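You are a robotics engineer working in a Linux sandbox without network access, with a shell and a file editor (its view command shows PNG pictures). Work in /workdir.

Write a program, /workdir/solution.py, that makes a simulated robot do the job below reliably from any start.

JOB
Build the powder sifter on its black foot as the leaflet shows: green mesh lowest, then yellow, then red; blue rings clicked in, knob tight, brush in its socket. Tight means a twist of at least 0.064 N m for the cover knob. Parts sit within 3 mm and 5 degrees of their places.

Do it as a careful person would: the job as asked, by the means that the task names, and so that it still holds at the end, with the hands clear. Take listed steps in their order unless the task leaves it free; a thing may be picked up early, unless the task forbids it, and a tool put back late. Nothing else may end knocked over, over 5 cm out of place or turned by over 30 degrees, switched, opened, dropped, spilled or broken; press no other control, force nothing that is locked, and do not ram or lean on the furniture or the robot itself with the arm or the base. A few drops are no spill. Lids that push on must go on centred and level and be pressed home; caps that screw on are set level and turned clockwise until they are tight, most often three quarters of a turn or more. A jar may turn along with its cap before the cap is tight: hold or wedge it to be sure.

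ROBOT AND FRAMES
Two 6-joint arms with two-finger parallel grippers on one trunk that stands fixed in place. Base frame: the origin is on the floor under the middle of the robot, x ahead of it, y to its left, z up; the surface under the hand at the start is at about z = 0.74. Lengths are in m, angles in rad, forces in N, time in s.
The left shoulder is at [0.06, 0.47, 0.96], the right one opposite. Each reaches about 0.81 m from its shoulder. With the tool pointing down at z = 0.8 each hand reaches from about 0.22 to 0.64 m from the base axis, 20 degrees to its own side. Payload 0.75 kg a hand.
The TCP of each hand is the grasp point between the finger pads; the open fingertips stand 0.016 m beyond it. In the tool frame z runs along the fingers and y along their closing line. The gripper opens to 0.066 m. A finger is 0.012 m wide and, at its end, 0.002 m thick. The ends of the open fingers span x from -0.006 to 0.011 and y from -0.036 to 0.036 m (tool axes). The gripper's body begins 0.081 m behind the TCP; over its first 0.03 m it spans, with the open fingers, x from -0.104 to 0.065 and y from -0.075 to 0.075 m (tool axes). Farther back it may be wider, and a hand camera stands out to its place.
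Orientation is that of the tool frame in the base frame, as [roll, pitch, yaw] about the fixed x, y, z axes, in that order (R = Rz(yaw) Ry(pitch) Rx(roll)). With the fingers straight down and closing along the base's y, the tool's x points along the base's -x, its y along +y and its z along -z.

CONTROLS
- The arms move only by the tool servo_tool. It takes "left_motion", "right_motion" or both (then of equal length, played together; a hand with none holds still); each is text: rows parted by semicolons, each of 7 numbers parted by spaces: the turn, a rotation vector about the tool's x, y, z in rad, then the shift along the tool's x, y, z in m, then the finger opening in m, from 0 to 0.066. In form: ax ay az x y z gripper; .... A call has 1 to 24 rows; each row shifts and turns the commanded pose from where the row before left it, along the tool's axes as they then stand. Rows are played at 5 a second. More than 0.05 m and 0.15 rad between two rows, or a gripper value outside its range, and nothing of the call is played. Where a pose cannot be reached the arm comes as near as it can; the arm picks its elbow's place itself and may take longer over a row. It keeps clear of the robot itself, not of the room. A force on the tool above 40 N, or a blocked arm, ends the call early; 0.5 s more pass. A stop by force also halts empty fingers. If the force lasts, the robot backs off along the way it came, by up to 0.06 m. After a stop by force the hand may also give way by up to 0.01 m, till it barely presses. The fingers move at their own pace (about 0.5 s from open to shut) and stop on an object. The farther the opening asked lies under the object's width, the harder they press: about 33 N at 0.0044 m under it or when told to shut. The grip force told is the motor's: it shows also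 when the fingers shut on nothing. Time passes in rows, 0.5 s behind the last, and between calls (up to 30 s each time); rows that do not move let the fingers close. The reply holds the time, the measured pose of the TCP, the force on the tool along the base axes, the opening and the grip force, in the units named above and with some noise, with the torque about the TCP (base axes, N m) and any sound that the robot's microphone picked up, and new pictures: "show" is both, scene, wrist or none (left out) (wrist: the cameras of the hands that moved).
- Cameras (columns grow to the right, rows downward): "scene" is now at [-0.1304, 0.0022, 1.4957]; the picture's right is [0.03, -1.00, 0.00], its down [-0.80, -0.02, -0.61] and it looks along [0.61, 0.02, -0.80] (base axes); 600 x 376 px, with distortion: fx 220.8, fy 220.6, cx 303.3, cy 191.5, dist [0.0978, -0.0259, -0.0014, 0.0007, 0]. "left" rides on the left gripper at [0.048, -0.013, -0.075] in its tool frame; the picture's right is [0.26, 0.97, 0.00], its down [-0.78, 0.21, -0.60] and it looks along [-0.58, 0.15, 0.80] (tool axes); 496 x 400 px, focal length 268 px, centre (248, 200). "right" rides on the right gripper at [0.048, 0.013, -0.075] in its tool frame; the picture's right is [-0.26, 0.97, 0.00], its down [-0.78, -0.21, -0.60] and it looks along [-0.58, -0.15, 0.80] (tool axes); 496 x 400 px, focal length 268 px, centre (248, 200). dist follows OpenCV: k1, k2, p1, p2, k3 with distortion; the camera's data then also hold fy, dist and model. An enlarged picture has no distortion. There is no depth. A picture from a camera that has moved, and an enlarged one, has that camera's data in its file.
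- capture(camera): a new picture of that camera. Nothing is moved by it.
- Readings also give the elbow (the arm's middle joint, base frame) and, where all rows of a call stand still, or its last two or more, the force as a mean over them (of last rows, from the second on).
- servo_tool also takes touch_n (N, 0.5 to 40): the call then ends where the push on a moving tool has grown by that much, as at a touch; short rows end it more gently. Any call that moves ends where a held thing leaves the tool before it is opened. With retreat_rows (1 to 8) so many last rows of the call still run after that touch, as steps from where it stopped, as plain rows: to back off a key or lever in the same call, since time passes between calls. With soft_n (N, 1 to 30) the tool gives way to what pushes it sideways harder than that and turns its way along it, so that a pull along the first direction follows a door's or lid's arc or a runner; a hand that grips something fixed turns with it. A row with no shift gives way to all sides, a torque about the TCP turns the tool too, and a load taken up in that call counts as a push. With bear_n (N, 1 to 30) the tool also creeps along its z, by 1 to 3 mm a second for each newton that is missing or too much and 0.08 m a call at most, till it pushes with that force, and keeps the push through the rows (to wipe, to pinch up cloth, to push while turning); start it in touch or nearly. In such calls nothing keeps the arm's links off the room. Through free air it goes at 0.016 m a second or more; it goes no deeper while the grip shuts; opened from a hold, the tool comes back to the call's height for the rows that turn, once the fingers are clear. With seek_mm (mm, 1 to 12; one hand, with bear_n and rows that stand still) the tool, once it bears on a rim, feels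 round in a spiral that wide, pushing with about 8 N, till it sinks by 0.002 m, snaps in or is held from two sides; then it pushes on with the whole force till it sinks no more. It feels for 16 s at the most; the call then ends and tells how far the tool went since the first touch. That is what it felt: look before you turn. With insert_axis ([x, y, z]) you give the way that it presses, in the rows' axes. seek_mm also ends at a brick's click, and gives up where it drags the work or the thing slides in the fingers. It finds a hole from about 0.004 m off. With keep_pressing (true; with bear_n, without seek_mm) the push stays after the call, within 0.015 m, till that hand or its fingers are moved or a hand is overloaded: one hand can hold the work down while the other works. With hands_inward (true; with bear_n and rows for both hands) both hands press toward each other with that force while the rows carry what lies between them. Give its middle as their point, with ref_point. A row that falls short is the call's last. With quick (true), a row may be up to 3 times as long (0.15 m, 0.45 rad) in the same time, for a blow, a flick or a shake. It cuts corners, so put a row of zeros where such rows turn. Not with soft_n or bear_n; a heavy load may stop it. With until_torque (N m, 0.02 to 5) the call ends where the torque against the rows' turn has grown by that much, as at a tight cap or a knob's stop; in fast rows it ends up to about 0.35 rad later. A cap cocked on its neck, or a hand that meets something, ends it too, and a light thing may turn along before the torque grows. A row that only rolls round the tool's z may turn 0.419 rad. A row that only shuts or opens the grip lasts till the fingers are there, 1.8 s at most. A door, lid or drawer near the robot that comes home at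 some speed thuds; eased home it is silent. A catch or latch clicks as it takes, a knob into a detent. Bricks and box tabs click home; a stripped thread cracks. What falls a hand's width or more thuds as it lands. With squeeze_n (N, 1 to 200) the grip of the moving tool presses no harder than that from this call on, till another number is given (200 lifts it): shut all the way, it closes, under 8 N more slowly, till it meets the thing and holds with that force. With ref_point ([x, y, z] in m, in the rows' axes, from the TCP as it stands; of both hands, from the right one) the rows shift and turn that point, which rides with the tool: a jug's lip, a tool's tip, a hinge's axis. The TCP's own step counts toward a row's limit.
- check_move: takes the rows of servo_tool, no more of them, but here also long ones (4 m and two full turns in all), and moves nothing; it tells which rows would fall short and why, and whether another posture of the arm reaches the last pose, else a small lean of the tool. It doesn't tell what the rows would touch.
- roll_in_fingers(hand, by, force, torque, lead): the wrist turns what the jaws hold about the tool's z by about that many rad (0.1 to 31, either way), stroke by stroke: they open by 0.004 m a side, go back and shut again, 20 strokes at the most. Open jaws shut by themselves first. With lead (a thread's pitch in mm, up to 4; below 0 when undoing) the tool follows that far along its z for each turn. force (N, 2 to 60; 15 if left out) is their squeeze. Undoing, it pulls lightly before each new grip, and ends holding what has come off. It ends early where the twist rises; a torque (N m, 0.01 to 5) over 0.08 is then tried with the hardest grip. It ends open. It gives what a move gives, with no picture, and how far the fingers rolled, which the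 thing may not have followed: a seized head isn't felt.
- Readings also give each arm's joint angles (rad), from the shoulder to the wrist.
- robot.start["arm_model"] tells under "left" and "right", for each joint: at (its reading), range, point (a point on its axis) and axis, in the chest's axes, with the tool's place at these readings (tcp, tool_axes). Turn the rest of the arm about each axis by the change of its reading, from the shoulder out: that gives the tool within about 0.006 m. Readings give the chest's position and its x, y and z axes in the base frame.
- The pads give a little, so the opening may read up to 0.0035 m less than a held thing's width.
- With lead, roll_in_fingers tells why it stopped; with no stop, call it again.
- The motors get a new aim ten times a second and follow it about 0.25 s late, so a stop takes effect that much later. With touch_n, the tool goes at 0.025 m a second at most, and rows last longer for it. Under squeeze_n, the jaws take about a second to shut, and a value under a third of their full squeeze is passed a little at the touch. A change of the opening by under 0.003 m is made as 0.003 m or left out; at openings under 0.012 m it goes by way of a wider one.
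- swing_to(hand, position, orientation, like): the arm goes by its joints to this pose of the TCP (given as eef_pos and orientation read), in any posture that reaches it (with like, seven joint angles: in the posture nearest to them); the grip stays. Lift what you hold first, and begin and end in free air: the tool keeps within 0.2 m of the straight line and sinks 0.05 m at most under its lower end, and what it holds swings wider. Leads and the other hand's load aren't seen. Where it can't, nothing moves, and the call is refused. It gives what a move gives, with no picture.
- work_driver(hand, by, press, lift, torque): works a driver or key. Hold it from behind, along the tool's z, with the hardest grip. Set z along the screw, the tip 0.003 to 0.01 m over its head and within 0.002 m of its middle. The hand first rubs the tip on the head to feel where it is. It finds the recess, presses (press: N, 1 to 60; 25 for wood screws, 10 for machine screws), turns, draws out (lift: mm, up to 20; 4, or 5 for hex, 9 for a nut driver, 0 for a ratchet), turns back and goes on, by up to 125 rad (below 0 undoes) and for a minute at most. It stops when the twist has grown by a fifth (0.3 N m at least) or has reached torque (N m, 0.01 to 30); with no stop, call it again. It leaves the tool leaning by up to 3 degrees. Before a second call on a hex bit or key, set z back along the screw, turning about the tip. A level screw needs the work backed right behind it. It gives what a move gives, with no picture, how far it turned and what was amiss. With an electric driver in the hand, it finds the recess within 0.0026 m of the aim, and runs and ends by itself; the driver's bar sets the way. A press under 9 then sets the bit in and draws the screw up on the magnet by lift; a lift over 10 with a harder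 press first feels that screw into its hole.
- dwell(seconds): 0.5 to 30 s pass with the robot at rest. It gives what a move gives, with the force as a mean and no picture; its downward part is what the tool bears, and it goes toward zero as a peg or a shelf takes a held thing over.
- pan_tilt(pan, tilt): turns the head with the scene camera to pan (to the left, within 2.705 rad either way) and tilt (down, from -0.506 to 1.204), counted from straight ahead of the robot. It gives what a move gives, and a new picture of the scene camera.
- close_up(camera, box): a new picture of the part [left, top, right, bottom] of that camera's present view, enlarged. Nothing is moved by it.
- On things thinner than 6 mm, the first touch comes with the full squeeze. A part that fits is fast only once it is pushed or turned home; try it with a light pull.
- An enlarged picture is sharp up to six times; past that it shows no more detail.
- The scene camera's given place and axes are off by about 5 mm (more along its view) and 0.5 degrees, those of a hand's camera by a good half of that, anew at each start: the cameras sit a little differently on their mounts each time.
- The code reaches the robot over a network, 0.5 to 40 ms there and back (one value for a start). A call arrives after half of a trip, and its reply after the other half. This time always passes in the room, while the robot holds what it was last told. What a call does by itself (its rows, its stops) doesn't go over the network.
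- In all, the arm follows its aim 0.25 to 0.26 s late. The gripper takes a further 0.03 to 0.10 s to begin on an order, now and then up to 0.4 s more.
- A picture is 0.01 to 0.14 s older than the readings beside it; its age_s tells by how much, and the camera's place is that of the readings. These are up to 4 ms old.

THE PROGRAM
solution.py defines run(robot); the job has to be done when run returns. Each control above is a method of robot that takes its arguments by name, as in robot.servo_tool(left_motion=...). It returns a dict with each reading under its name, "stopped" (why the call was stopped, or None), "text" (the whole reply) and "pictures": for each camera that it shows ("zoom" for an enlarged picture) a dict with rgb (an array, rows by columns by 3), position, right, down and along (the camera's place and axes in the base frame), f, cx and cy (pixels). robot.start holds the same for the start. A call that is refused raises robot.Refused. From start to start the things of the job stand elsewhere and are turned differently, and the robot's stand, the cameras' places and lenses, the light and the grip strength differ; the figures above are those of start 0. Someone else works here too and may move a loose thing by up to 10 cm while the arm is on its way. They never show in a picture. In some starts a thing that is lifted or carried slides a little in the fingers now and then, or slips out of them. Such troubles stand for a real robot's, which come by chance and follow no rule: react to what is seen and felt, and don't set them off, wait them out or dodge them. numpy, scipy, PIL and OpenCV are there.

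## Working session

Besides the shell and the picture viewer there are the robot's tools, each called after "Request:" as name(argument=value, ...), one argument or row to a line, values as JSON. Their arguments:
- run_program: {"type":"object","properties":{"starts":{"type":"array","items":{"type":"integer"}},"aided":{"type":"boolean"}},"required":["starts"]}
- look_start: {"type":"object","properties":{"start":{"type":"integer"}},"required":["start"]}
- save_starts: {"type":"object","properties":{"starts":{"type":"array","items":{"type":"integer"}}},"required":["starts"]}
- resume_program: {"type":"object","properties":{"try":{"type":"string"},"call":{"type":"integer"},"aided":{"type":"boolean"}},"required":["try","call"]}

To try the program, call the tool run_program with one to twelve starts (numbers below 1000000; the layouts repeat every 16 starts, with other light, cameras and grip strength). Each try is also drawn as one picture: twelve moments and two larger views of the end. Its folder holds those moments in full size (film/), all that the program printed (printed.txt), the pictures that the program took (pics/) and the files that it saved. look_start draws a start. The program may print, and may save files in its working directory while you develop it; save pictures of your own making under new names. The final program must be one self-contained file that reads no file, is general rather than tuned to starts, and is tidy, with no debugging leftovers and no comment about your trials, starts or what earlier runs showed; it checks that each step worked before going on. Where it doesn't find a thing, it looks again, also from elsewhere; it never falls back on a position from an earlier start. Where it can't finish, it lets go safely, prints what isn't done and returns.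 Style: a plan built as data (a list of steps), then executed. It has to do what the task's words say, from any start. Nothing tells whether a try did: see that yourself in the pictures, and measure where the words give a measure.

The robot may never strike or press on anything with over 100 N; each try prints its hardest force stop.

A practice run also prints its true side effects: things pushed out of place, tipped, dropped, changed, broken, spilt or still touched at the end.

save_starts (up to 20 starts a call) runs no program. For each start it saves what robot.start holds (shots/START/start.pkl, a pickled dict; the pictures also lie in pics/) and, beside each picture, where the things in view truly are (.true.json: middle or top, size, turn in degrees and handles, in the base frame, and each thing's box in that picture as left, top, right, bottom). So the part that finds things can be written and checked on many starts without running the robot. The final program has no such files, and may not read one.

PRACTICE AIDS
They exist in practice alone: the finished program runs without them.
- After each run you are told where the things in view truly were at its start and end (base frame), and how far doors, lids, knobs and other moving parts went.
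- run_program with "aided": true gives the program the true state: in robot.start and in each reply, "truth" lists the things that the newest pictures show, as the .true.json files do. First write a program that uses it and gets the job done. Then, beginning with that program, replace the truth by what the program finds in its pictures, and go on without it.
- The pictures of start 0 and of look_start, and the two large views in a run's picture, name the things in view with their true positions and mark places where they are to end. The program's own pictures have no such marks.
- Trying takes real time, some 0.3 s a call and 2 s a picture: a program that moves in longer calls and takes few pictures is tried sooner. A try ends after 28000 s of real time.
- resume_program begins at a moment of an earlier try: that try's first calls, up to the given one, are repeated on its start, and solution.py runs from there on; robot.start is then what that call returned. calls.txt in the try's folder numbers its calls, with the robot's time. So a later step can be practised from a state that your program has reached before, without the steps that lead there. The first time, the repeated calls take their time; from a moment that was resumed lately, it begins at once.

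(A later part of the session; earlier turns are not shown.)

```bash
cd /workdir/dev; cat src/a_head.py src/b_parts.py src/c_vision.py
```

```text
"""Builds the powder sifter on its foot, part by part, as the leaflet shows.

Every part is a solid of revolution, so its pose is found by fitting its rims
to the edges in a picture.  One hand carries a part while the camera of the
other watches it against the stack.  Lengths are in m and angles in rad, but
for the part drawings, which are in mm.
"""
import cv2
import numpy as np
from scipy.spatial.transform import Rotation

MM = 0.001
DEG = np.pi / 180
UP = np.array([0.0, 0.0, 1.0])
BOARD = 0.752           # height of the board that the parts lie on
TABLE = 0.740
WIDE = 0.066            # widest opening of the fingers
OTHER = {'left': 'right', 'right': 'left'}


class Setback(Exception):
    """A move or a check did not turn out as it should."""


# ---------------------------------------------------------------- geometry

def norm(v):
    return float(np.linalg.norm(v))


def unit(v):
    v = np.asarray(v, float)
    return v / (np.linalg.norm(v, axis=-1, keepdims=True) + 1e-12)


def turn(rotvec):
    return Rotation.from_rotvec(np.asarray(rotvec, float)).as_matrix()


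def rotvec(matrix):
    return Rotation.from_matrix(matrix).as_rotvec()


def swing_between(a, b):
    """The shortest turn that takes the direction a to b, as a rotation vector."""
    c = np.cross(a, b)
    return unit(c) * np.arctan2(norm(c), np.dot(a, b))


def heading(azimuth):
    return np.array([np.cos(azimuth), np.sin(azimuth), 0.0])


def azimuth_of(v):
    return float(np.arctan2(v[1], v[0]))


def wrap(angle):
    return (angle + np.pi) % (2 * np.pi) - np.pi


def about(axis, angle):
    c, s = np.cos(angle), np.sin(angle)
    i, j = (axis + 1) % 3, (axis + 2) % 3
    m = np.eye(3)
    m[i, i], m[i, j], m[j, i], m[j, j] = c, -s, s, c
    return m


def tool_axes(azimuth, lean):
    """Axes of a tool that closes level and leans from straight down towards the azimuth."""
    return about(2, azimuth) @ about(1, -lean) @ np.diag([-1.0, 1.0, -1.0])


class Pose:
    """A place p and axes R.  For a part, p is the middle of its underside and z its axis."""

    def __init__(self, p, R=None):
        self.p = np.array(p, float)
        self.R = np.eye(3) if R is None else np.array(R, float)

    @classmethod
    def standing(cls, p, axis):
        return cls(p, turn(swing_between(UP, unit(axis))))

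    @property
    def axis(self):
        return self.R[:, 2]

    @property
    def tilt(self):
        return float(np.arccos(np.clip(self.R[2, 2], -1, 1)))

    def __mul__(self, other):
        return Pose(self.out(other.p), self.R @ other.R)

    def inverse(self):
        return Pose(-self.p @ self.R, self.R.T)

    def out(self, points):
        return np.asarray(points) @ self.R.T + self.p

    def into(self, points):
        return (np.asarray(points) - self.p) @ self.R

    def shifted(self, by):
        return Pose(self.p + by, self.R)

    def raised(self, by):
        return self.shifted(self.axis * by)

    def turned(self, by, centre):
        m = turn(by)
        return Pose(centre + m @ (self.p - centre), m @ self.R)

    def towards(self, other, share):
        return Pose(self.p + share * (other.p - self.p),
                    self.R @ turn(share * rotvec(self.R.T @ other.R)))


# ------------------------------------------------------------------- parts

class Shape:
    """The drawing of a round part, in mm above its underside.

    tubes (inner radius, outer radius, low, high) are its bulk, rims (radius, height) the circles
    that show as edges, and walls (radius, low, high) the cylinders whose sides show.
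    """

    def __init__(self, name, tubes, rims, walls=(), middle=None):
        self.name = name
        self.tubes = np.array(tubes, float) * MM
        self.rims = np.array(rims, float).reshape(-1, 2) * MM
        self.walls = np.array(walls, float).reshape(-1, 3) * MM
        self.radius = self.tubes[:, 1].max()
        self.height = self.tubes[:, 3].max()
        self.middle = self.height if middle is None else middle * MM


PAN = Shape('pan', [(47.7, 50, 2, 36), (0, 50, 0, 3)], [(50, 36), (47.7, 36), (50, 2)], [(50, 3, 35)])
FRAME = Shape('frame', [(47.3, 50, 25, 37), (43, 50, 7, 25), (43, 46.3, 0, 7)],
              [(50, 37), (47.7, 37), (43, 25), (46.6, 25), (43, 0)], [(50, 8, 36)])
RING = Shape('ring', [(47.3, 51.5, 11.5, 19), (43, 51.5, 7, 11.5), (43, 46.3, 0, 7)],
             [(51.5, 19), (47.9, 19), (43, 11.5), (46.7, 11.5), (43, 0)], [(51.5, 9, 19)])
MESH = Shape('mesh', [(38.3, 46.5, 0, 3), (0, 11.8, 0, 3), (0, 5.8, 3, 22)],
             [(46.5, 3), (38.3, 3), (11.8, 3), (4.4, 22), (5.8, 20)], [(5.8, 4, 20)], middle=3)
SWEEPER = Shape('sweeper', [(6.2, 10, 0, 14)], [(10, 14), (6.2, 13), (10, 0)], [(10, 1, 13)])
COVER = Shape('cover', [(0, 51, 6, 9), (43, 46.3, 0, 6), (0, 8, 9, 20), (0, 3, 20, 34)],
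              [(51, 9), (8, 9), (8, 20), (2, 34)], [(8, 10, 20), (3, 21, 33)], middle=9)
KNOB = Shape('knob', [(0, 12.5, 0, 14.5), (0, 10, 14.5, 18)], [(10, 18), (12.6, 14.5), (12.6, 0)], [(12.6, 1, 14)])


# ------------------------------------------------------------------ vision

class View:
    """A picture with its camera, whose x runs right, y down and z along the line of sight."""

    def __init__(self, picture, correction=None):
        self.rgb = picture['rgb']
        self.size = np.array(self.rgb.shape[1::-1])
        axes = np.column_stack([picture[k] for k in ('right', 'down', 'along')])
        self.pose = Pose(picture['position'], Rotation.from_matrix(axes).as_matrix())
        if correction is not None:
            self.pose = self.pose * correction
        self.f = np.array([picture['f'], picture.get('fy', picture['f'])])
        self.centre = np.array([picture['cx'], picture['cy']]) - 0.5
        self.dist = np.array(picture.get('dist', np.zeros(5)), float)
        self.blinds = []
        self._tones = None

    @property
    def tones(self):
        """The picture in square-root brightness, which evens out the grain."""
        if self._tones is None:
            self._tones = cv2.GaussianBlur(np.sqrt(self.rgb.astype(np.float32) / 255), (0, 0), 0.7)
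        return self._tones

    def project(self, points):
        local = self.pose.into(points)
        xy = local[..., :2] / np.maximum(local[..., 2:], 1e-3)
        if self.dist.any():
            k1, k2, p1, p2, k3 = self.dist
            x, y = xy[..., 0], xy[..., 1]
            r2 = np.minimum(x * x + y * y, 2.6)
            gain = 1 + r2 * (k1 + r2 * (k2 + r2 * k3))
            xy = np.stack([x * gain + 2 * p1 * x * y + p2 * (r2 + 2 * x * x),
                           y * gain + p1 * (r2 + 2 * y * y) + 2 * p2 * x * y], -1)
        return xy * self.f + self.centre

    def on_level(self, pixel, z):
        """The point at height z that shows at the pixel; for pictures with no distortion."""
        ray = self.pose.R @ np.append((np.asarray(pixel) - self.centre) / self.f, 1.0)
        return self.pose.p + ray * (z - self.pose.p[2]) / ray[2]

    def scale(self, point):
        """Pixels for each metre at the point."""
        return self.f[0] / max(self.pose.into(point)[2], 0.03)

    def holds(self, pixels, margin=2):
        return np.all((pixels >= margin) & (pixels <= self.size - 1 - margin), axis=-1)


def sample(image, pixels):
    """Values of the image at any array of fractional pixels."""
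    flat = pixels.reshape(-1, 2).astype(np.float32)
    padded = np.concatenate([flat, np.zeros((-len(flat) % 1024, 2), np.float32)]).reshape(-1, 1024, 2)
    values = cv2.remap(image, padded, None, cv2.INTER_LINEAR, borderMode=cv2.BORDER_REPLICATE)
    return values.reshape((-1,) + image.shape[2:])[:len(flat)].reshape(pixels.shape[:-1] + image.shape[2:])


def hidden_by(shape, pose, points, eye):
    """Which of the points the shape hides from the eye."""
    start = pose.into(points)
    ray = unit(pose.into(eye) - start)
    rise = np.where(abs(ray[:, 2]) < 1e-6, 1e-6, ray[:, 2])
    a = (ray[:, :2] ** 2).sum(1) + 1e-12
    b = (ray[:, :2] * start[:, :2]).sum(1)
    c = (start[:, :2] ** 2).sum(1)
    hidden = np.zeros(len(points), bool)
    for inner, outer, low, high in shape.tubes + np.array([0.25, -0.25, 0.15, -0.15]) * MM:
        ends = np.sort([(low - start[:, 2]) / rise, (high - start[:, 2]) / rise], axis=0)
        first, last = np.maximum(ends[0], 0.6 * MM), ends[1]
        nearest, at_first, at_last = (a * t * t + 2 * b * t + c
                                      for t in (np.clip(-b / a, first, np.maximum(first, last)), first, last))
        hidden |= (last > first) & (nearest < outer ** 2) & (np.maximum(at_first, at_last) > inner ** 2)
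    return hidden


def outline(shape, pose, view, hiders=(), anywhere=False):
    """Points on the edges that the view shows of the shape: places, directions, edge numbers."""
    spacing = max(5.0 / view.scale(pose.p), 0.35 * MM)
    points, ways, numbers = [], [], []
    for number, (r, z) in enumerate(shape.rims):
        angle = np.linspace(0, 2 * np.pi, int(np.clip(2 * np.pi * r / spacing, 16, 130)), endpoint=False)
        cos, sin = np.cos(angle), np.sin(angle)
        points.append(np.column_stack([r * cos, r * sin, z + 0 * cos]))
        ways.append(np.column_stack([-sin, cos, 0 * cos]))
        numbers.append(np.full(len(angle), number))
    eye = pose.into(view.pose.p)
    for number, (r, low, high) in enumerate(shape.walls, len(shape.rims)):
        if norm(eye[:2]) > 1.1 * r:
            z = np.linspace(low, high, int(np.clip((high - low) / spacing, 2, 24)) + 2)[1:-1]
            for side in (-1, 1):
                points.append(r * heading(azimuth_of(eye) + side * np.arccos(r / norm(eye[:2]))) + z[:, None] * UP)
                ways.append(np.tile(UP, (len(z), 1)))
                numbers.append(np.full(len(z), number))
    points, ways, numbers = pose.out(np.vstack(points)), np.vstack(ways) @ pose.R.T, np.concatenate(numbers)
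    pixels = view.project(points)
    seen = (view.holds(pixels, 3) | anywhere) & (view.pose.into(points)[:, 2] > 0.015)
    for body, place in [(shape, pose), *hiders]:
        seen &= ~hidden_by(body, place, points, view.pose.p)
    for blind in () if anywhere else view.blinds:
        edges = np.roll(blind, -1, axis=0) - blind
        offsets = pixels[:, None] - blind
        sides = edges[:, 0] * offsets[..., 1] - edges[:, 1] * offsets[..., 0]
        seen &= ~((sides > 0).all(1) | (sides < 0).all(1))
    return points[seen], ways[seen], numbers[seen]


class EdgeSearch:
    """The edges found across a shape's outline, and how a change of pose would shift that outline.

    A change is five numbers: a shift, and turns about the base's x and y through the shape's middle.
    """
    KEPT = 6

    def __init__(self, shape, pose, view, hiders, spread):
        points, ways, self.numbers = outline(shape, pose, view, hiders)
        if len(points) < 15:
            raise Setback('the %s is out of sight' % shape.name)
        self.middle = pose.raised(shape.middle).p
        self.pixels = view.project(points)
        along = unit(view.project(points + 1e-5 * ways) - self.pixels)
        self.across = np.column_stack([along[:, 1], -along[:, 0]])
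        pull = np.column_stack([((view.project(points + 1e-5 * e) - self.pixels) * self.across).sum(1) / 1e-5
                                for e in np.eye(3)])
        self.slopes = np.hstack([pull, np.cross(points - self.middle, pull)[:, :2]])
        self.reach = float(np.clip(2.2 * np.percentile(np.linalg.norm(self.slopes * spread, axis=1), 75), 4, 70))
        steps = np.arange(-np.ceil(self.reach) - 1, np.ceil(self.reach) + 1.1, 0.5)
        lines = self.pixels[:, None] + steps[:, None] * self.across[:, None]
        strips = np.stack([sample(view.tones, lines + t * along[:, None]) for t in (-2.4, -0.8, 0.8, 2.4)])
        rises = strips[:, :, 2:] - strips[:, :, :-2]
        mean = rises.mean(0)
        power = np.linalg.norm(mean, axis=-1)
        clutter = np.linalg.norm(rises - mean, axis=-1).mean(0)
        peak = (power[:, 1:-1] > power[:, :-2]) & (power[:, 1:-1] >= power[:, 2:]) & view.holds(lines[:, 2:-2])
        floor = max(2.0 * np.percentile(power, 40), 0.003)
        clean = np.maximum(power - 0.7 * clutter - 0.4 * floor, 0)[:, 1:-1]
        strength = np.where(peak, clean / (clean + 1.5 * floor), 0)
        best = np.argsort(-strength, axis=1)[:, :self.KEPT]
        before, at, after = (np.take_along_axis(power, best + k, 1) for k in range(3))
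        self.found = steps[best + 2] + 0.25 * np.clip((before - after) / np.minimum(before - 2 * at + after, -1e-9), -1, 1)
        self.strength = np.take_along_axis(strength, best, 1)

    def agreement(self, changes, blur):
        """For each change and point, the support by the best edge and the pixels that are missing to it."""
        gaps = self.found - (changes @ self.slopes.T)[..., None]
        support = self.strength * np.exp(-0.5 * (gaps / blur) ** 2)
        best = support.argmax(-1)[..., None]
        return np.take_along_axis(support, best, -1)[..., 0], np.take_along_axis(gaps, best, -1)[..., 0]

    def screen(self, changes, blur):
        """The summed support of very many changes, by table."""
        steps = np.arange(-self.reach - 2, self.reach + 2)
        table = (self.strength[..., None] * np.exp(-0.5 * ((self.found[..., None] - steps) / blur) ** 2)).max(1)
        every = slice(None, None, max(1, len(table) // 220))
        index = np.clip(np.rint(changes @ self.slopes[every].T - steps[0]), 0, len(steps) - 1).astype(int)
        return table[every][np.arange(index.shape[1]), index].sum(1)

    def settle(self, changes, blurs, wanted, spread):
        """Draws each change to the edges near it, and weakly to the wanted change."""
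        for blur in blurs:
            weights, gaps = self.agreement(changes, blur)
            weights = weights / (2.0 * blur) ** 2
            normal = (weights[:, None, :] * self.slopes.T) @ self.slopes + np.diag(spread ** -2.0)
            pulls = (weights * gaps) @ self.slopes + (wanted - changes) / spread ** 2
            changes = changes + np.linalg.solve(normal, pulls[..., None])[..., 0]
        return changes, normal


def likely_places(shape, guess, view, reach, count):
    """Poses shifted across the line of sight, by up to reach, at which the outline best meets edges."""
    points, ways, _ = outline(shape, guess, view, anywhere=True)
    middle = guess.raised(shape.middle).p
    shrink = min(1.0, 1 / (view.scale(middle) * max(0.6 * MM, shape.radius / 45)))
    small = cv2.GaussianBlur(cv2.resize(view.tones, None, fx=shrink, fy=shrink, interpolation=cv2.INTER_AREA), (0, 0), 0.7)
    gx, gy = cv2.Sobel(small, cv2.CV_32F, 1, 0, ksize=1), cv2.Sobel(small, cv2.CV_32F, 0, 1, ksize=1)
    xx, xy, yy = (gx * gx).sum(-1), (gx * gy).sum(-1), (gy * gy).sum(-1)
    norming = xx + yy + 9 * max(np.median(xx + yy), 1e-5)
    span = int(np.ceil(reach * view.scale(middle) * shrink))
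    pixels = (view.project(points) + 0.5) * shrink - 0.5
    along = unit(view.project(points + 1e-5 * ways) - view.project(points))
    pad = span + 1
    first, second = (np.pad(cv2.GaussianBlur(field / norming, (0, 0), 0.8), 2 * pad) for field in (yy - xx, -2 * xy))
    votes = np.zeros((2 * span + 1,) * 2, np.float32)
    for (u, v), (a, b) in zip(np.rint(pixels).astype(int), along):
        if -pad < u < small.shape[1] + pad - 1 and -pad < v < small.shape[0] + pad - 1:
            window = np.s_[v + 2 * pad - span:v + 2 * pad + span + 1, u + 2 * pad - span:u + 2 * pad + span + 1]
            votes += (a * a - b * b) * first[window] + 2 * a * b * second[window]
    tops = np.argwhere(votes == cv2.dilate(votes, np.ones((9, 9), np.uint8)))
    tops = tops[np.argsort(-votes[tuple(tops.T)])[:count]]
    sight = unit(middle - view.pose.p)
    places = []
    for v, u in (tops - span) / shrink:
        shift = view.pose.R @ np.array([u, v, 0]) / view.scale(middle)
        places.append(guess.shifted(shift - sight * (shift @ sight)))
    return places


class Fit:
    """A fitted pose with the share of its outline that edges bear out and its likely error."""

    def __init__(self, pose, score, count, error):
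        self.pose, self.score, self.count, self.error = pose, score, count, error


def fit(shape, guess, view, shift, tilt, hiders=()):
    """Finds the shape near the guess, which may be off by about that shift and tilt."""
    spread = np.concatenate([np.broadcast_to(shift, 3), [tilt, tilt]]).astype(float)
    random = np.random.default_rng(0)
    first = guess.raised(shape.middle).p
    pose, tolerance = guess, spread
    for round_number in range(4):
        search = EdgeSearch(shape, pose, view, hiders, tolerance)
        wanted = np.concatenate([first - search.middle, swing_between(pose.axis, guess.axis)[:2]])
        changes, coarse = np.zeros((1, 5)), 1.0
        if round_number < 2:
            coarse = max(search.reach / 14, 1.2)
            changes = random.normal(size=(9000, 5)) * tolerance * random.uniform(0.4, 1.15, (9000, 1))
            changes = changes[np.argsort(-search.screen(changes, coarse))[:48]]
            changes[-1] = 0
        changes, normals = search.settle(changes, np.geomspace(coarse * 1.2, 0.6, 10), wanted, spread)
        support = search.agreement(changes, 0.8)[0]
        best = np.argmax(support.sum(1) - 0.6 * (((changes - wanted) / spread) ** 2).sum(1))
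        pose = pose.turned(np.append(changes[best, 3:], 0), search.middle).shifted(changes[best, :3])
        tolerance = np.minimum(spread, np.array([2 * MM] * 3 + [2 * DEG] * 2)) * (1.0 if round_number == 0 else 0.15)
    error = np.sqrt(np.diag(np.linalg.inv(normals[best])))
    result = Fit(pose, float(support[best].mean()), support.shape[1], error)
    result.search = search  #DBG
    record_fit(shape, guess, view, shift, tilt, hiders, result)  #DBG
    return result


def find(shape, guess, view, reach, tilt, hiders=()):
    """As fit, for a guess that may be far off."""
    middle = guess.raised(shape.middle).p
    sight = abs(unit(middle - view.pose.p))
    near = min(0.25 * shape.radius, 4 * MM)
    fits = []
    for place in likely_places(shape, guess, view, reach, 3):
        try:
            fits.append(fit(shape, place, view, near + sight * min(0.4 * reach, 5 * MM), tilt, hiders))
        except Setback:
            continue
    if not fits:
        raise Setback('the %s is out of sight' % shape.name)
    return max(fits, key=lambda found: found.score * np.sqrt(found.count))
```

```bash
cd /workdir/dev; cat src/d_arm.py dbg.py lib.py x2.py build.py
```

```text
# -------------------------------------------------------------------- arms

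class Kinematics:
    """An arm with a waist, a shoulder, an elbow and a wrist of three crossing axes."""
    FLANGE = np.array([[0.0, 0, 1], [0, 1, 0], [-1, 0, 0]])

    def __init__(self, model, chest):
        at, points = np.array(model['at']), np.array(model['point']) + chest
        self.shoulder, elbow, wrist = points[[1, 3, 5]]
        self.upper, self.fore = norm(elbow - self.shoulder), norm(wrist - elbow)
        self.tool = norm(np.array(model['tcp']) + chest - wrist)
        self.sense = np.sign(model['axis'][0][2])
        forward = heading(self.sense * at[0])
        self.crank = np.arctan2((elbow - self.shoulder) @ forward, (elbow - self.shoulder)[2]) - at[1]
        self.limits = np.delete(np.array(model['range']), 2, axis=0)

    def forward(self, q):
        waist = about(2, self.sense * q[0])
        fore = waist @ about(1, q[1] + q[2] - np.pi / 2)
        R = fore @ about(0, self.sense * q[3]) @ about(1, q[4]) @ about(0, self.sense * q[5]) @ self.FLANGE
        elbow = self.shoulder + self.upper * (waist @ about(1, q[1] + self.crank))[:, 2]
        return Pose(elbow + self.fore * fore[:, 0] + self.tool * R[:, 2], R)

    def stretch(self, pose):
        """How much farther the wrist could be from the shoulder."""
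        return self.upper + self.fore - norm(pose.p - self.tool * pose.axis - self.shoulder)

    def joints(self, pose, near=None):
        """Joint angles for the pose, with the forearm rolled least or most like near; None if there are none."""
        line = pose.p - self.tool * pose.axis - self.shoulder
        length = norm(line)
        if not 0.1 < length < self.upper + self.fore:
            return None
        drop = np.arctan2(norm(line[:2]), line[2])
        upper = drop - np.arccos((self.upper ** 2 + length ** 2 - self.fore ** 2) / (2 * self.upper * length))
        fore = drop + np.arccos((self.fore ** 2 + length ** 2 - self.upper ** 2) / (2 * self.fore * length))
        m = (about(2, azimuth_of(line)) @ about(1, fore - np.pi / 2)).T @ pose.R @ self.FLANGE.T
        roll, pitch, spin = np.arctan2(m[1, 0], -m[2, 0]), np.arccos(np.clip(m[0, 0], -1, 1)), np.arctan2(m[0, 1], m[0, 2])
        if abs(wrap(roll - (0 if near is None else self.sense * near[3]))) > np.pi / 2:
            roll, pitch, spin = wrap(roll + np.pi), -pitch, wrap(spin + np.pi)
        q = np.array([self.sense * azimuth_of(line), upper - self.crank, fore - upper + self.crank,
                      self.sense * roll, pitch, self.sense * spin])
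        return q if np.all((q > self.limits[:, 0] + 0.03) & (q < self.limits[:, 1] - 0.03)) else None


class Arm:
    """One arm.  It keeps track of its aim, the commanded pose, which the soft joints trail."""
    SLACK = np.array([0.014, 0.022, 0.024, 0.03, 0.03, 0.03])   # joint travel that outruns friction and play

    def __init__(self, rig, side):
        self.rig, self.side = rig, side
        self.model = Kinematics(rig.reading['arm_model'][side], np.array(rig.reading['chest position']))
        self.aim = None
        self.opening = WIDE
        self.lens = Pose(np.zeros(3))       # the camera's true mount against its stated one

    def read(self, name):
        return np.array(self.rig.reading['%s_%s' % (self.side, name)])

    @property
    def pose(self):
        return Pose(self.read('eef_pos'), Rotation.from_euler('xyz', self.read('orientation')).as_matrix())

    @property
    def joints(self):
        return np.delete(self.read('joint angles'), 2)

    @property
    def width(self):
        return float(self.read('width'))

    def against_sag(self, pose):
        """The aim at which the arm comes to rest at about this pose."""
        q = self.model.joints(pose, self.joints)
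        if q is None:
            raise Setback('out of reach')
        return self.model.forward(q - self.sag(q))

    def sag(self, q):
        upper, fore = np.sin(q[1] + self.model.crank), np.sin(q[1] + q[2])
        pose = self.model.forward(q)
        tool = pose.axis @ heading(self.model.sense * q[0])
        return np.array([0, 0.0075 * upper + 0.005 * fore + 0.002 * tool, 0.012 * fore + 0.004 * tool, 0, 0.008 * tool, 0])

    def swing(self, aim):
        """Goes by the joints to the aim, through free air."""
        q = self.model.joints(aim)
        if q is None:
            raise Setback('out of reach')
        stopped = self.rig.call('swing_to', hand=self.side, position=aim.p.tolist(),
                                orientation=Rotation.from_matrix(aim.R).as_euler('xyz').tolist(),
                                like=np.insert(q, 2, 0).tolist())
        self.aim = self.pose if stopped else aim
        record_arm(self, 'swing')  #DBG
        if stopped:
            raise Setback('the %s arm was stopped on its way' % self.side)

    def follow(self, aims, opening=None, **options):
        """Plays one row for each aim; tells whether the call ended early."""
        openings = np.broadcast_to(self.opening if opening is None else opening, len(aims))
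        for first in range(0, len(aims), 24):
            rows = []
            for aim, width in zip(aims[first:first + 24], openings[first:]):
                step = self.aim.inverse() * aim
                rows.append(' '.join('%.6f' % v for v in (*rotvec(step.R), *step.p, width)))
                self.aim, self.opening = aim, float(width)
            stopped = self.rig.call('servo_tool', **{self.side + '_motion': '; '.join(rows)}, **options)
            record_arm(self, 'servo')  #DBG
            if stopped:
                self.aim = self.pose
                return stopped
        return None

    def line(self, start, end, step=0.04):
        count = max(norm(end.p - start.p) / step, norm(rotvec(start.R.T @ end.R)) / 0.13, 1)
        return [start.towards(end, share) for share in np.linspace(0, 1, int(np.ceil(count - 1e-6)) + 1)[1:]]

    def glide(self, *aims, step=0.04, opening=None, **options):
        """Goes in straight lines through the aims."""
        path = []
        for start, end in zip((self.aim,) + aims, aims):
            path += self.line(start, end, step)
        if self.follow(path, opening, **options):
            raise Setback('the %s arm was stopped on its way' % self.side)

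    def come_down_to(self, aim, opening=None):
        """Ends at the aim with every joint having last turned as it does in a descent.

        Friction and play then always lie on the same side, so that small changes of the aim
        are followed exactly, and so is a further descent.
        """
        q = self.model.joints(aim, self.joints)
        above = self.model.joints(aim.shifted(0.012 * UP), q)
        if q is None or above is None:
            raise Setback('out of reach')
        way = np.where(abs(above - q) > 0.002, np.sign(above - q), [1, -1, 1, 1, 1, 1])
        back = self.model.forward(above + way * np.maximum(self.SLACK - 0.5 * abs(above - q), 0))
        back = back.shifted(UP * max(0, aim.p[2] + 0.012 - back.p[2]))
        high = self.model.forward(above)
        path = self.line(self.aim, back, 0.03) + [back] + self.line(back, high, 0.03) + self.line(high, aim, 0.006)
        if self.follow(path, opening):
            raise Setback('the %s arm was stopped on its way' % self.side)

    def grip(self, opening, rows=3, **options):
        return self.follow([self.aim] * rows, opening, **options)


class Rig:
    """The robot: its newest readings, its arms and its cameras."""

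    def __init__(self, robot):
        self.robot = robot
        self.reading = dict(robot.start)
        self.arms = {side: Arm(self, side) for side in OTHER}
        self.cameras = {name: robot.start['pictures'][name] for name in ('scene', 'left', 'right')}
        self.mounts = {side: arm.pose.inverse() * View(self.cameras[side]).pose for side, arm in self.arms.items()}
        self.sounds = ''

    def call(self, control, **arguments):
        """Uses a control and returns why it was stopped, if it was."""
        try:
            reply = getattr(self.robot, control)(**arguments)
        except self.robot.Refused as refusal:
            raise Setback('%s was refused: %s' % (control, refusal))
        self.reading.update(reply)
        self.cameras.update({k: v for k, v in reply['pictures'].items() if k != 'zoom'})
        return reply['stopped']

    def overview(self, camera):
        """Where the camera looks now, without taking a picture."""
        view = View(self.cameras[camera])
        if camera in self.arms:
            view.pose = self.arms[camera].pose * self.mounts[camera] * self.arms[camera].lens
        return view

    def look(self, camera, points=None):
        """A new picture, enlarged to just hold the points if there are any."""
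        arm = self.arms.get(camera)
        whole = self.overview(camera)
        zoom = 1.0
        if points is not None:
            pixels = np.clip(whole.project(np.asarray(points)), 0, whole.size)
            zoom = min(1 / max((np.ptp(pixels, axis=0) / whole.size).max(), 1e-3), 6.0)
        if zoom < 1.15:
            self.call('capture', camera=camera)
        else:
            half = whole.size / zoom / 2
            middle = np.clip((pixels.min(0) + pixels.max(0)) / 2, half, whole.size - half)
            self.call('close_up', camera=camera, box=np.concatenate([middle - half, middle + half]).round(1).tolist())
        view = View(self.reading['pictures'][camera if zoom < 1.15 else 'zoom'], arm and arm.lens)
        record_view(self, camera, view)  #DBG
        return view


def around(pose, radius, low=0.0, high=0.0):
    """Points that enclose a cylinder about the pose's axis."""
    return pose.out([radius * heading(a) + z * UP for a in np.arange(12) * np.pi / 6 for z in (low, high)])


import pickle, time
np.set_printoptions(precision=4, suppress=True, linewidth=220)
REC = dict(views=[], fits=[], arm=[], calls=[])
STATE = dict(n=0, t=0, on=False, truth={})
def log(*a):
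    if STATE['on']:
        with open('log.txt', 'a') as f:
            print('[%d %.0fs]' % (STATE['n'], STATE['t']), *a, file=f)
def pp(p): return (p.p.copy(), p.R.copy())
def record_view(rig, camera, view):
    if not STATE['on']: return
    view.id = len(REC['views'])
    cv2.imwrite('v%03d.png' % view.id, view.rgb[..., ::-1])
    REC['views'].append(dict(camera=camera, call=STATE['n'], pose=pp(view.pose), f=view.f, centre=view.centre, dist=view.dist, view=view,
        arms={s: (pp(a.pose), a.joints, a.width) for s, a in rig.arms.items()}, truth=rig.reading.get('truth')))
def record_fit(shape, guess, view, shift, tilt, hiders, r):
    if not STATE['on']: return
    REC['fits'].append(dict(shape=shape.name, guess=pp(guess), view=getattr(view, 'id', -1), shift=shift, tilt=tilt, hiders=[(s.name, pp(p)) for s, p in hiders], pose=pp(r.pose), score=r.score))
    log('   fit#%d v%d %s' % (len(REC['fits']) - 1, getattr(view, 'id', -1), shape.name), 'p', np.round(r.pose.p, 4), 'd', np.round((r.pose.p - guess.p) * 1e3, 1), 'ax', np.round(r.pose.axis[:2] / DEG, 1), 'sc %.2f n %d' % (r.score, r.count), 'err %.2f %.2f' % (norm(r.error[:3]) * 1e3, norm(r.error[3:]) / DEG))
def record_arm(arm, kind):
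    if not STATE['on']: return
    REC['arm'].append(dict(side=arm.side, kind=kind, call=STATE['n'], aim=pp(arm.aim), qa=arm.model.joints(arm.aim, arm.joints), q=arm.joints, pose=pp(arm.pose), force=arm.read('wrist_force'), torque=arm.read('ft_torque'), width=arm.width, stopped=arm.rig.reading['stopped']))
class Spy:
    def __init__(s, robot):
        s._r = robot; s.start = robot.start; s.Refused = robot.Refused; STATE['on'] = True
    def __getattr__(s, name):
        def f(**k):
            STATE['n'] += 1
            try: r = getattr(s._r, name)(**k)
            except s.Refused as e:
                log('REFUSED', name, e); raise
            STATE['t'] = r.get('t', STATE['t'])
            extra = [l for l in r['text'].split('\n') if not l.startswith(('t:', 'left_', 'right_', 'chest', 'head pan', 'stops so far')) and 'joints allow' not in l]
            if extra and name not in ('capture', 'close_up'): log('   TEXT', name, extra)
            for o in r.get('truth') or []: pass
            REC['calls'].append((name, k, {a: b for a, b in r.items() if a not in ('pictures', 'text')}))
            return r
        return f
def dump():
    for v in REC['views']:
        if 'view' in v: v['blinds'] = v.pop('view').blinds
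    pickle.dump(REC, open('rec.pkl', 'wb'))
def spied(main):
    def run(robot):
        t = time.time()
        try: main(Spy(robot))
        except Exception:
            import traceback; log(traceback.format_exc()); print(traceback.format_exc()[-600:])
        finally:
            log('real time %.0f' % (time.time() - t)); dump()
    return run
import sys; sys.path.insert(0,'/workdir/dev')
import build as _b
exec(compile(_b.text('lib'),'lib_src','exec'))
def load(run):
    return pickle.load(open(f'/workdir/runs/{run}/rec.pkl','rb'))
def getview(run,rec,i):
    d=rec['views'][i]; v=View.__new__(View); v.rgb=cv2.imread(f'/workdir/runs/{run}/v%03d.png'%i)[...,::-1].copy(); v.size=np.array(v.rgb.shape[1::-1])
    v.pose=Pose(*d['pose']); v.f=d['f']; v.centre=d['centre']; v.dist=d['dist']; v.blinds=d.get('blinds',[]); v._tones=None; v.camera=d['camera']; v.id=i
    return v
def draw(view,items,k=1,hiders=(),label=None,gamma=1.0):
    im=cv2.resize(view.rgb,None,fx=k,fy=k,interpolation=cv2.INTER_CUBIC)
    if gamma!=1: im=(255*(im/255.)**gamma).astype(np.uint8)
    for j,(shape,pose) in enumerate(items):
        for u in view.project(outline(shape,pose,view,hiders)[0]):
            x,y=int(round((u[0]+.5)*k-.5)),int(round((u[1]+.5)*k-.5))
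            im[max(y,0):y+2,max(x,0):x+2]=[(255,0,255),(0,255,255),(255,255,0),(0,255,0)][j%4]
    for b in view.blinds: cv2.polylines(im,[np.int32(np.clip(b,-3000,3000)*k)],True,(255,128,0))
    if getattr(view,'camera','hand')!='scene': im=im[::-1,::-1].copy()
    if label: cv2.putText(im,label,(4,14),0,0.5,(0,255,0),1)
    return im
def sheet(ims,cols=4,name='m'):
    H=max(i.shape[0] for i in ims);W=max(i.shape[1] for i in ims)
    M=np.zeros((H*((len(ims)+cols-1)//cols),W*min(cols,len(ims)),3),np.uint8)
    for k,i in enumerate(ims): M[k//cols*H:k//cols*H+i.shape[0],k%cols*W:k%cols*W+i.shape[1]]=i
    cv2.imwrite(f'/workdir/pics/{name}.png',M[...,::-1])
BRUSH = Shape('brush', [(0,6.5,0,65),(0,7.5,65,85),(0,11,85,119)], [(7.5,65),(7.5,85)], [(6.5,25,64),(7.5,66,84)], middle=70)
def grasp_pose(shape, part, az, lean, side):
    R = tool_axes(az, lean); h = heading(az)
    r, z, ahead = {'pan': (48.8, 16, 10), 'frame': (46.5, 10, 8), 'ring': (49.5, 15, 3), 'mesh': (0, 9, 3), 'sweeper': (0, 9.5, 2), 'cover': (0, 14, 2), 'knob': (0, 6.5, 3), 'brush': (0, 66, 10)}[shape.name]
    tip = side * r * MM * R[:, 1] + z * MM * UP + ahead * MM * h * np.tan(lean)
    return part * Pose(tip - 0.016 * R[:, 2], R)
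def look_pose(arm, R, target, dist=0.17, off=20*DEG):
    m = arm.rig.mounts[arm.side]
    sight = R @ np.array([-np.sin(off), 0, np.cos(off)])
    return Pose(target - dist * sight - R @ np.array([m.p[0], 0, m.p[2]]), R)
def pick(rig, side, shape, xy, az, lean, wall, opening):
    arm = rig.arms[side]; part = Pose([*xy, BOARD])
    g = grasp_pose(shape, part, az, lean, wall)
    lp = look_pose(arm, g.R, part.raised(shape.middle).p, 0.17 if shape is not BRUSH else 0.2)
    arm.swing(arm.against_sag(lp.shifted(0.05*UP)))
    arm.glide(arm.against_sag(lp), opening=WIDE)
    v = rig.look(side, around(part, shape.radius + 0.015, 0, shape.height))
    part = find(shape, part, v, 0.02, 3*DEG).pose
    up = 0.022 if shape is not BRUSH else 0.0
    g = grasp_pose(shape, part, az, lean, wall)
    arm.come_down_to(arm.against_sag(g.shifted(up*UP)))
    for i in range(3):
        v = rig.look(side, around(part, shape.radius + 0.006, 0, shape.height))
        part = find(shape, part, v, 0.007, 2*DEG).pose
        g = grasp_pose(shape, part, az, lean, wall)
        miss = g.p + up*UP - arm.pose.p; rot = rotvec(g.R @ arm.pose.R.T)
        log('miss', miss*1e3, rot/DEG, 'q', arm.joints)
        if norm(miss[:2]) < 0.0012: break
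        arm.come_down_to(arm.aim.turned(rot, arm.aim.p).shifted(miss))
    arm.grip(opening, 2)
    arm.glide(arm.aim.shifted((g.p - arm.pose.p)[2]*UP), step=0.006)
    log('at grasp', (arm.pose.p - g.p)*1e3, arm.read('wrist_force'))
    rig.look(side)
    arm.grip(0.0, 4); log('width', arm.width, arm.read('grip_force'), arm.read('wrist_force'))
    held = arm.pose.inverse() * part
    down = arm.aim
    arm.glide(arm.aim.shifted(0.04*UP), step=0.015); log('width', arm.width, arm.read('wrist_force'))
    v = rig.look(side)
    try: fit(shape, arm.pose * held, v, 2*MM, 4*DEG)
    except Setback as e: log(e)
    return held, down
def show(rig, side, shape, held, lean):
    arm, eye = rig.arms[side], rig.arms[OTHER[side]]
    s = 1 if side == 'left' else -1
    spot = np.array([0.44, 0.0, 0.95])
    R = tool_axes(-s*0.85, lean)
    arm.glide(arm.aim.shifted(0.08*UP))
    arm.swing(arm.against_sag(Pose(spot - R @ held.p, R)))
    part = arm.pose * held
    for below, z in ((0, 0.3*shape.height), (20*DEG, 0), (-35*DEG, shape.middle)):
        l = 45*DEG if below >= 0 else 20*DEG
        eye.swing(eye.against_sag(look_pose(eye, tool_axes(s*0.85, l), part.raised(z).p, 0.19, 90*DEG + below - l)))
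        v = rig.look(eye.side, around(part, shape.radius + 0.012, -0.01, shape.height + 0.01))
        v.note = shape.name
        try: find(shape, part, v, 0.015, 4*DEG)
        except Setback as e: log(e)
        if below == 0 and shape is FRAME: rig.look(eye.side, around(arm.pose, 0.05, -0.08, 0.02))
    eye.swing(Pose([0.3, -s*0.35, 1.0], tool_axes(0, 0)))
def run(robot):
    rig = Rig(robot)
    for side, s in (('left', 1), ('right', -1)):
        arm = rig.arms[side]
        arm.swing(Pose([0.3, s*0.35, 1.0], tool_axes(0, 0)))
    first = robot.start['pictures']['scene']['position'][0]
    T = {o['name'] + str(i): o for i, o in enumerate(robot.start['truth'])}
    def where(name, k=0): return [o['centre'][:2] for o in robot.start['truth'] if name in o['name'] and o['tilt'] == 0][k]
    n = int(abs(where('pan')[0] - 0.55) > 0.01) + 2 * int(abs(where('pan')[1] - 0.025) > 0.01)
    jobs = {0: [('left', FRAME, where('frame', 2), -0.3, 1, 0.03), ('left', COVER, where('cover'), -0.3, 0, 0.04), ('left', PAN, where('pan'), -0.7, 1, 0.03)],
            2: [('right', RING, where('ring'), 0.6, -1, 0.025), ('right', MESH, where('red'), 0.5, 0, 0.04), ('left', BRUSH, where('brush'), 0.3, 0, 0.05)],
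            1: [('right', KNOB, where('knob'), 0.6, 0, 0.05), ('left', SWEEPER, where('sweeper'), -0.2, 0, 0.04)]}[n]
    if n == 1:
        for side, s in (('left', 1), ('right', -1)):
            arm = rig.arms[side]
            arm.swing(Pose([0.44, -0.11+s*0.25, 0.87], tool_axes(-s*0.6, 0)))
            for w in (0.066, 0.045, 0.025, 0.012, 0.0):
                arm.grip(w); rig.look(side); rig.look(side, around(arm.pose, w/2 + 0.008, -0.012, 0.02))
            arm.grip(WIDE)
            arm.swing(Pose([0.3, s*0.35, 1.0], tool_axes(0, 0)))
    for side, shape, xy, az, wall, opening in jobs:
        arm = rig.arms[side]; lean = 35*DEG
        log('==', shape.name)
        held, down = pick(rig, side, shape, xy, az, lean, wall, opening)
        show(rig, side, shape, held, lean)
        arm.swing(down.shifted(0.1*UP)); arm.come_down_to(down.shifted(0.03*UP)); arm.glide(down.shifted(0.001*UP), step=0.008); arm.grip(opening)
        arm.glide(down.shifted(0.1*UP))
        arm.swing(Pose([0.3, 0.35 if side == 'left' else -0.35, 1.0], tool_axes(0, 0)))
"""build.py final | dev [experiment.py] | lib"""
import sys,glob
def text(mode,extra=None):
    s=''.join(open(f).read() for f in sorted(glob.glob('/workdir/dev/src/*.py')))
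    if mode=='final':
        return ''.join(l for l in s.splitlines(True) if '#DBG' not in l).rstrip()+'\n'
    s+=open('/workdir/dev/dbg.py').read()
    if extra: s+=open(extra).read()
    if mode=='dev': s+='\nrun = spied(run)\n'
    return s
if __name__=='__main__':
    open('/workdir/solution.py','w').write(text(*sys.argv[1:]))
```

```bash
cd /workdir/runs; cat 008_start0/log.txt | cut -c1-260; ls 008_start0; echo; cat 008_start6/log.txt | cut -c1-260; ls 008_start6
```

```text
[2 3s] == frame
[5 6s]    fit#0 v0 frame p [0.3241 0.2789 0.7511] d [-3.8  0.3  1.3] ax [-1.2 -1.4] sc 0.53 n 531 err 0.11 0.09
[5 6s]    fit#1 v0 frame p [0.3241 0.2789 0.7511] d [ 0.7 -6.6  9.3] ax [-1.2 -1.4] sc 0.53 n 531 err 0.11 0.09
[5 6s]    fit#2 v0 frame p [0.3241 0.2789 0.7511] d [-10.2  -0.6  -7.1] ax [-1.2 -1.4] sc 0.53 n 531 err 0.11 0.09
[7 8s]    fit#3 v1 frame p [0.3218 0.2789 0.7505] d [-1.3 -0.   1.3] ax [-0.7 -0.7] sc 0.43 n 381 err 0.21 0.09
[7 8s]    fit#4 v1 frame p [0.3218 0.2789 0.7505] d [-7.6 -4.9 -3.4] ax [-0.7 -0.7] sc 0.43 n 381 err 0.21 0.09
[7 8s] miss [ 0.6041  1.0945 -0.5065] [-0.6039 -0.2043  0.3088] q [ 0.627  0.164  2.672 -2.505  0.342  2.782]
[9 10s]    fit#5 v2 frame p [0.3216 0.2789 0.7505] d [ 0.4 -0.   1. ] ax [-0.7 -0.7] sc 0.43 n 369 err 0.23 0.10
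[9 10s]    fit#6 v2 frame p [0.3216 0.2789 0.7505] d [-6.  -4.7 -3.5] ax [-0.7 -0.7] sc 0.43 n 369 err 0.23 0.10
[9 10s] miss [-0.3116 -1.077  -0.8919] [-0.1769  0.1382 -0.3194] q [ 0.62   0.162  2.677 -2.52   0.349  2.806]
[11 13s] at grasp [ 1.5116  0.977  -0.4081] [-1.4  1.4  5.3]
[13 14s] width 0.0065 33.0 [-3.3  1.9  6.8]
[14 15s] width 0.0065 [ 1.4 -2.3 -7.1]
[15 15s]    fit#7 v4 frame p [0.3214 0.2805 0.7855] d [1.5 1.3 0.6] ax [-3.7 -3.2] sc 0.15 n 304 err 0.86 0.27
[19 21s]    fit#8 v5 frame p [0.435  0.0086 0.9536] d [ 4.8 -2.6  0.6] ax [-6.4  8. ] sc 0.26 n 133 err 0.52 0.65
[19 21s]    fit#9 v5 frame p [0.4336 0.009  0.9634] d [ 2.7  0.7 -1. ] ax [-5.3 11. ] sc 0.74 n 206 err 0.20 0.09
[19 21s]    fit#10 v5 frame p [ 0.4548 -0.0137  0.9426] d [ 4.5 -6.5 -0.6] ax [-7.2  4.2] sc 0.42 n 145 err 0.75 0.27
[22 23s]    fit#11 v7 frame p [0.4273 0.0163 0.9603] d [-4.5  6.6  8.1] ax [-4.7 10. ] sc 0.44 n 224 err 0.40 0.17
[22 23s]    fit#12 v7 frame p [ 0.4526 -0.0044  0.9574] d [7.4 2.4 1.9] ax [ 0.7 -0.8] sc 0.21 n 220 err 0.79 0.24
[22 23s]    fit#13 v7 frame p [0.4264 0.0147 0.9632] d [-7.1 12.6  3.9] ax [-2.   8.2] sc 0.26 n 214 err 0.45 0.18
[24 26s]    fit#14 v8 frame p [ 0.4476 -0.0022  0.9645] d [ 6.6 -4.9 10.9] ax [-3.4  8.5] sc 0.26 n 455 err 0.32 0.15
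[24 26s]    fit#15 v8 frame p [ 0.4443 -0.0024  0.9648] d [-4.8 -2.   5.8] ax [-5.8  9. ] sc 0.29 n 464 err 0.29 0.18
[24 26s]    fit#16 v8 frame p [0.4414 0.0028 0.9538] d [5.4 4.  9.3] ax [-10.5  -6.3] sc 0.19 n 544 err 0.27 0.23
[31 38s] == cover
[34 41s]    fit#17 v9 cover p [0.5429 0.1522 0.7513] d [0.9 1.2 9.3] ax [-0.9 -1.5] sc 0.49 n 223 err 0.20 0.16
[34 41s]    fit#18 v9 cover p [0.5429 0.1522 0.7513] d [-5.   0.5  1.7] ax [-0.9 -1.5] sc 0.49 n 223 err 0.20 0.16
[34 41s]    fit#19 v9 cover p [0.5429 0.1522 0.7513] d [ 3.  -5.2 13.7] ax [-0.9 -1.5] sc 0.49 n 223 err 0.20 0.16
[36 43s]    fit#20 v10 cover p [0.5387 0.141  0.758 ] d [-2.4 -3.2  7.5] ax [-0.9 -1.7] sc 0.18 n 182 err 0.31 0.34
[36 43s] miss [-6.7446 -8.2443  0.5441] [0.9615 0.5272 0.1527] q [ 0.668  0.667  1.593 -0.684  0.367  0.939]
[38 45s]    fit#21 v11 cover p [0.5293 0.1384 0.76  ] d [-6.5  1.   5. ] ax [-1.7 -1.1] sc 0.16 n 191 err 0.31 0.34
[38 45s] miss [-9.2025 -2.8533  1.8572] [-0.7404 -0.6568 -0.3003] q [ 0.696  0.67   1.581 -0.693  0.407  0.965]
[40 46s]    fit#22 v12 cover p [0.5241 0.1385 0.7595] d [-3.3  0.3  1.9] ax [ 2.5 -2.4] sc 0.18 n 189 err 0.35 0.32
[40 46s] miss [-4.4411 -0.9261  0.6498] [1.3215 4.1593 0.2806] q [ 0.709  0.651  1.62  -0.745  0.38   1.026]
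[43 50s] at grasp [-1.0589  0.5261  0.3502] [ 0.2 -0.5  4. ]
[45 52s] width 0.0 25.9 [ 0.8 -1.4  2.6]
[46 53s] width 0.0 [ 0.1  0.5 -5.9]
[47 53s]    fit#23 v14 cover p [0.5181 0.1437 0.7795] d [-1.3  1.2 -1.6] ax [10.2 -6.3] sc 0.19 n 200 err 0.36 0.34
[51 57s]    fit#24 v15 cover p [0.4411 0.0004 0.9449] d [-1.7  5.7 -6.4] ax [ 1.6 -4.5] sc 0.14 n 217 err 5.37 0.23
[51 57s]    fit#25 v15 cover p [ 0.4525 -0.0165  0.9347] d [ 2.3 -3.6 -0.9] ax [0.4 1. ] sc 0.18 n 197 err 3.87 0.26
[51 57s]    fit#26 v15 cover p [ 0.4448 -0.0083  0.9348] d [-1.3  0.5 -0.8] ax [0.5 0.8] sc 0.21 n 216 err 3.66 0.24
[53 59s]    fit#27 v16 cover p [ 0.4499 -0.0076  0.9262] d [-1.8 -0.9  3.5] ax [1.3 0.6] sc 0.09 n 57 err 3.01 2.30
[53 59s]    fit#28 v16 cover p [0.4249 0.017  0.9255] d [-3.9  2.4 -0. ] ax [ 2.2 -1.4] sc 0.07 n 57 err 2.07 1.63
[53 59s]    fit#29 v16 cover p [0.4259 0.0118 0.9408] d [-0.6  6.7 -5.6] ax [-0.5 -2.7] sc 0.11 n 48 err 4.34 2.23
[54 59s] REFUSED swing_to it found no way there; nothing moved
[54 59s] Traceback (most recent call last):
  File "solution.py", line 561, in call
    reply = getattr(self.robot, control)(**arguments)
  File "solution.py", line 627, in f
    try: r = getattr(s._r, name)(**k)
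             ~~~~~~~~~~~~~~~~~~~^^^^^
           ~~~~~~~~~~~~^^
Refused: it found no way there; nothing moved

During handling of the above exception, another exception occurred:

Traceback (most recent call last):
  File "solution.py", line 644, in run
    try: main(Spy(robot))
         ~~~~^^^^^^^^^^^^
  File "solution.py", line 732, in run
    show(rig, side, shape, held, lean)
    ~~~~^^^^^^^^^^^^^^^^^^^^^^^^^^^^^^
  File "solution.py", line 701, in show
    eye.swing(eye.against_sag(look_pose(eye, tool_axes(s*0.85, l), part.raised(z).p, 0.19, 90*DEG + below - l)))
    ~~~~~~~~~^^^^^^^^^^^^^^^^^^^^^^^^^^^^^^^^^^^^^^^^^^^^^^^^^^^^^^^^^^^^^^^^^^^^^^^^^^^^^^^^^^^^^^^^^^^^^^^^^^^
  File "solution.py", line 489, in swing
    stopped = self.rig.call('swing_to', hand=self.side, position=aim.p.tolist(),
  File "solution.py", line 563, in call
    raise Setback('%s was refused: %s' % (control, refusal))
<run_path>.Setback: swing_to was refused: it found no way there; nothing moved

[54 59s] real time 73
calls.txt
film
film.png
log.txt
pics
printed.txt
rec.pkl
solution.py
v000.png
v001.png
v002.png
v003.png
v004.png
v005.png
v006.png
v007.png
v008.png
v009.png
v010.png
v011.png
v012.png
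v013.png
v014.png
v015.png
v016.png

[2 3s] == ring
[5 6s]    fit#0 v0 ring p [ 0.5477 -0.139   0.7552] d [-0.4 -0.4  1.3] ax [-1.2 -0.4] sc 0.55 n 528 err 0.13 0.09
[7 8s]    fit#1 v1 ring p [ 0.5466 -0.1407  0.7536] d [-0.5 -0.3  0.4] ax [-1.4  0.3] sc 0.55 n 362 err 0.43 0.22
[7 8s] miss [-4.4739 -4.136  -7.2133] [-0.978   0.7056 -0.3835] q [ 0.492  0.672  1.571  0.234  0.26  -0.323]
[9 9s]    fit#2 v2 ring p [ 0.5469 -0.1405  0.7537] d [0.2 0.2 0. ] ax [-1.4  0.1] sc 0.51 n 377 err 0.35 0.16
[9 9s]    fit#3 v2 ring p [ 0.5468 -0.1405  0.7537] d [3.6 3.  6.4] ax [-1.4  0.1] sc 0.51 n 377 err 0.35 0.16
[9 9s] miss [ 0.4934  0.3125 -0.1145] [ 0.1034 -0.1467  0.19  ] q [ 0.494  0.674  1.587  0.182  0.26  -0.267]
[11 12s] at grasp [-0.8934 -0.5125  1.3145] [1.8 0.1 2.9]
[13 13s] width 0.0065 32.2 [-1.1 -1.2  3.5]
[14 15s] width 0.0065 [ 5.9  2.4 -5.3]
[15 15s]    fit#4 v4 ring p [ 0.5439 -0.1454  0.7746] d [ 0.9 -1.6 -0.8] ax [-1.   1.3] sc 0.41 n 374 err 0.39 0.18
[19 19s]    fit#5 v5 ring p [0.4432 0.0045 0.9259] d [ 2.6 -3.6 -2.9] ax [2.3 2.1] sc 0.41 n 162 err 0.48 0.34
[19 19s]    fit#6 v5 ring p [0.4412 0.0098 0.9178] d [-3.8 -1.5  2.4] ax [3.  1.7] sc 0.47 n 272 err 0.55 0.08
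[19 19s]    fit#7 v5 ring p [ 0.4247 -0.0087  0.9266] d [ 0.4 -0.6 -2.9] ax [3.  1.6] sc 0.45 n 330 err 0.93 0.09
[21 21s]    fit#8 v6 ring p [0.4479 0.0067 0.9295] d [ 5.6 -1.2 -0.5] ax [1.5 2.1] sc 0.57 n 275 err 0.28 0.10
[21 21s]    fit#9 v6 ring p [0.4499 0.0034 0.9308] d [ 5.4 -0.5 10.4] ax [1.7 2.2] sc 0.58 n 278 err 0.23 0.09
[23 23s]    fit#10 v7 ring p [ 0.4435 -0.0009  0.9344] d [ 6.5 -3.4 -2. ] ax [1.9 2. ] sc 0.58 n 507 err 0.15 0.08
[23 23s]    fit#11 v7 ring p [ 0.4435 -0.0009  0.9344] d [ 8.3 -8.   5.1] ax [1.9 1.9] sc 0.58 n 507 err 0.15 0.08
[30 34s] == mesh
[33 37s]    fit#12 v8 mesh p [ 0.3116 -0.2573  0.7477] d [-0.9 -0.1  2.8] ax [ 1.5 -0.4] sc 0.51 n 363 err 0.19 0.13
[33 37s]    fit#13 v8 mesh p [ 0.3132 -0.2451  0.7368] d [  9.3 -12.3  -9.8] ax [0.4 3.1] sc 0.21 n 358 err 0.38 0.26
[33 37s]    fit#14 v8 mesh p [ 0.3291 -0.2388  0.7621] d [ 6.1 -3.3 -7.3] ax [ 0.8 -1.7] sc 0.17 n 342 err 0.47 0.29
[35 39s]    fit#15 v9 mesh p [ 0.3236 -0.2603  0.7575] d [6.2 1.6 5.4] ax [ 1.3 -4.1] sc 0.15 n 354 err 0.26 0.27
[35 39s]    fit#16 v9 mesh p [ 0.3159 -0.2623  0.7386] d [ 5.6  2.2 -4.5] ax [ 0.5 -1. ] sc 0.20 n 345 err 0.27 0.28
[35 39s]    fit#17 v9 mesh p [ 0.3208 -0.2484  0.7613] d [6.  3.6 7.7] ax [ 4.8 -1.6] sc 0.13 n 350 err 0.32 0.24
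[35 39s] miss [ 6.5683 -4.4627 -8.5092] [ 0.6345 -1.4722 -0.1003] q [ 0.798  0.197  2.62  -2.602  0.281  2.88 ]
[37 40s]    fit#18 v10 mesh p [ 0.3217 -0.2586  0.7494] d [-0.5 10.3  6.7] ax [ 1.2 -0.1] sc 0.17 n 353 err 0.24 0.26
[37 40s]    fit#19 v10 mesh p [ 0.3201 -0.2612  0.7384] d [ 3.2 -0.  -1.8] ax [-0.9 -1.1] sc 0.20 n 351 err 0.24 0.28
[37 40s]    fit#20 v10 mesh p [ 0.3181 -0.2706  0.736 ] d [ 6.2 -6.   2.8] ax [ 2.  -0.7] sc 0.21 n 335 err 0.30 0.24
[37 40s] miss [ 3.0727 -7.9538 -2.3653] [-0.1368  1.3453  0.0768] q [ 0.771  0.248  2.627 -2.731  0.354  2.988]
[37 40s] Traceback (most recent call last):
  File "solution.py", line 644, in run
    try: main(Spy(robot))
         ~~~~^^^^^^^^^^^^
  File "solution.py", line 731, in run
    held, down = pick(rig, side, shape, xy, az, lean, wall, opening)
                 ~~~~^^^^^^^^^^^^^^^^^^^^^^^^^^^^^^^^^^^^^^^^^^^^^^^
  File "solution.py", line 678, in pick
    arm.come_down_to(arm.aim.turned(rot, arm.aim.p).shifted(miss))
    ~~~~~~~~~~~~~~~~^^^^^^^^^^^^^^^^^^^^^^^^^^^^^^^^^^^^^^^^^^^^^^
  File "solution.py", line 534, in come_down_to
    raise Setback('out of reach')
<run_path>.Setback: out of reach

[37 40s] real time 55
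calls.txt
film
film.png
log.txt
pics
printed.txt
rec.pkl
solution.py
v000.png
v001.png
v002.png
v003.png
v004.png
v005.png
v006.png
v007.png
v008.png
v009.png
v010.png
```

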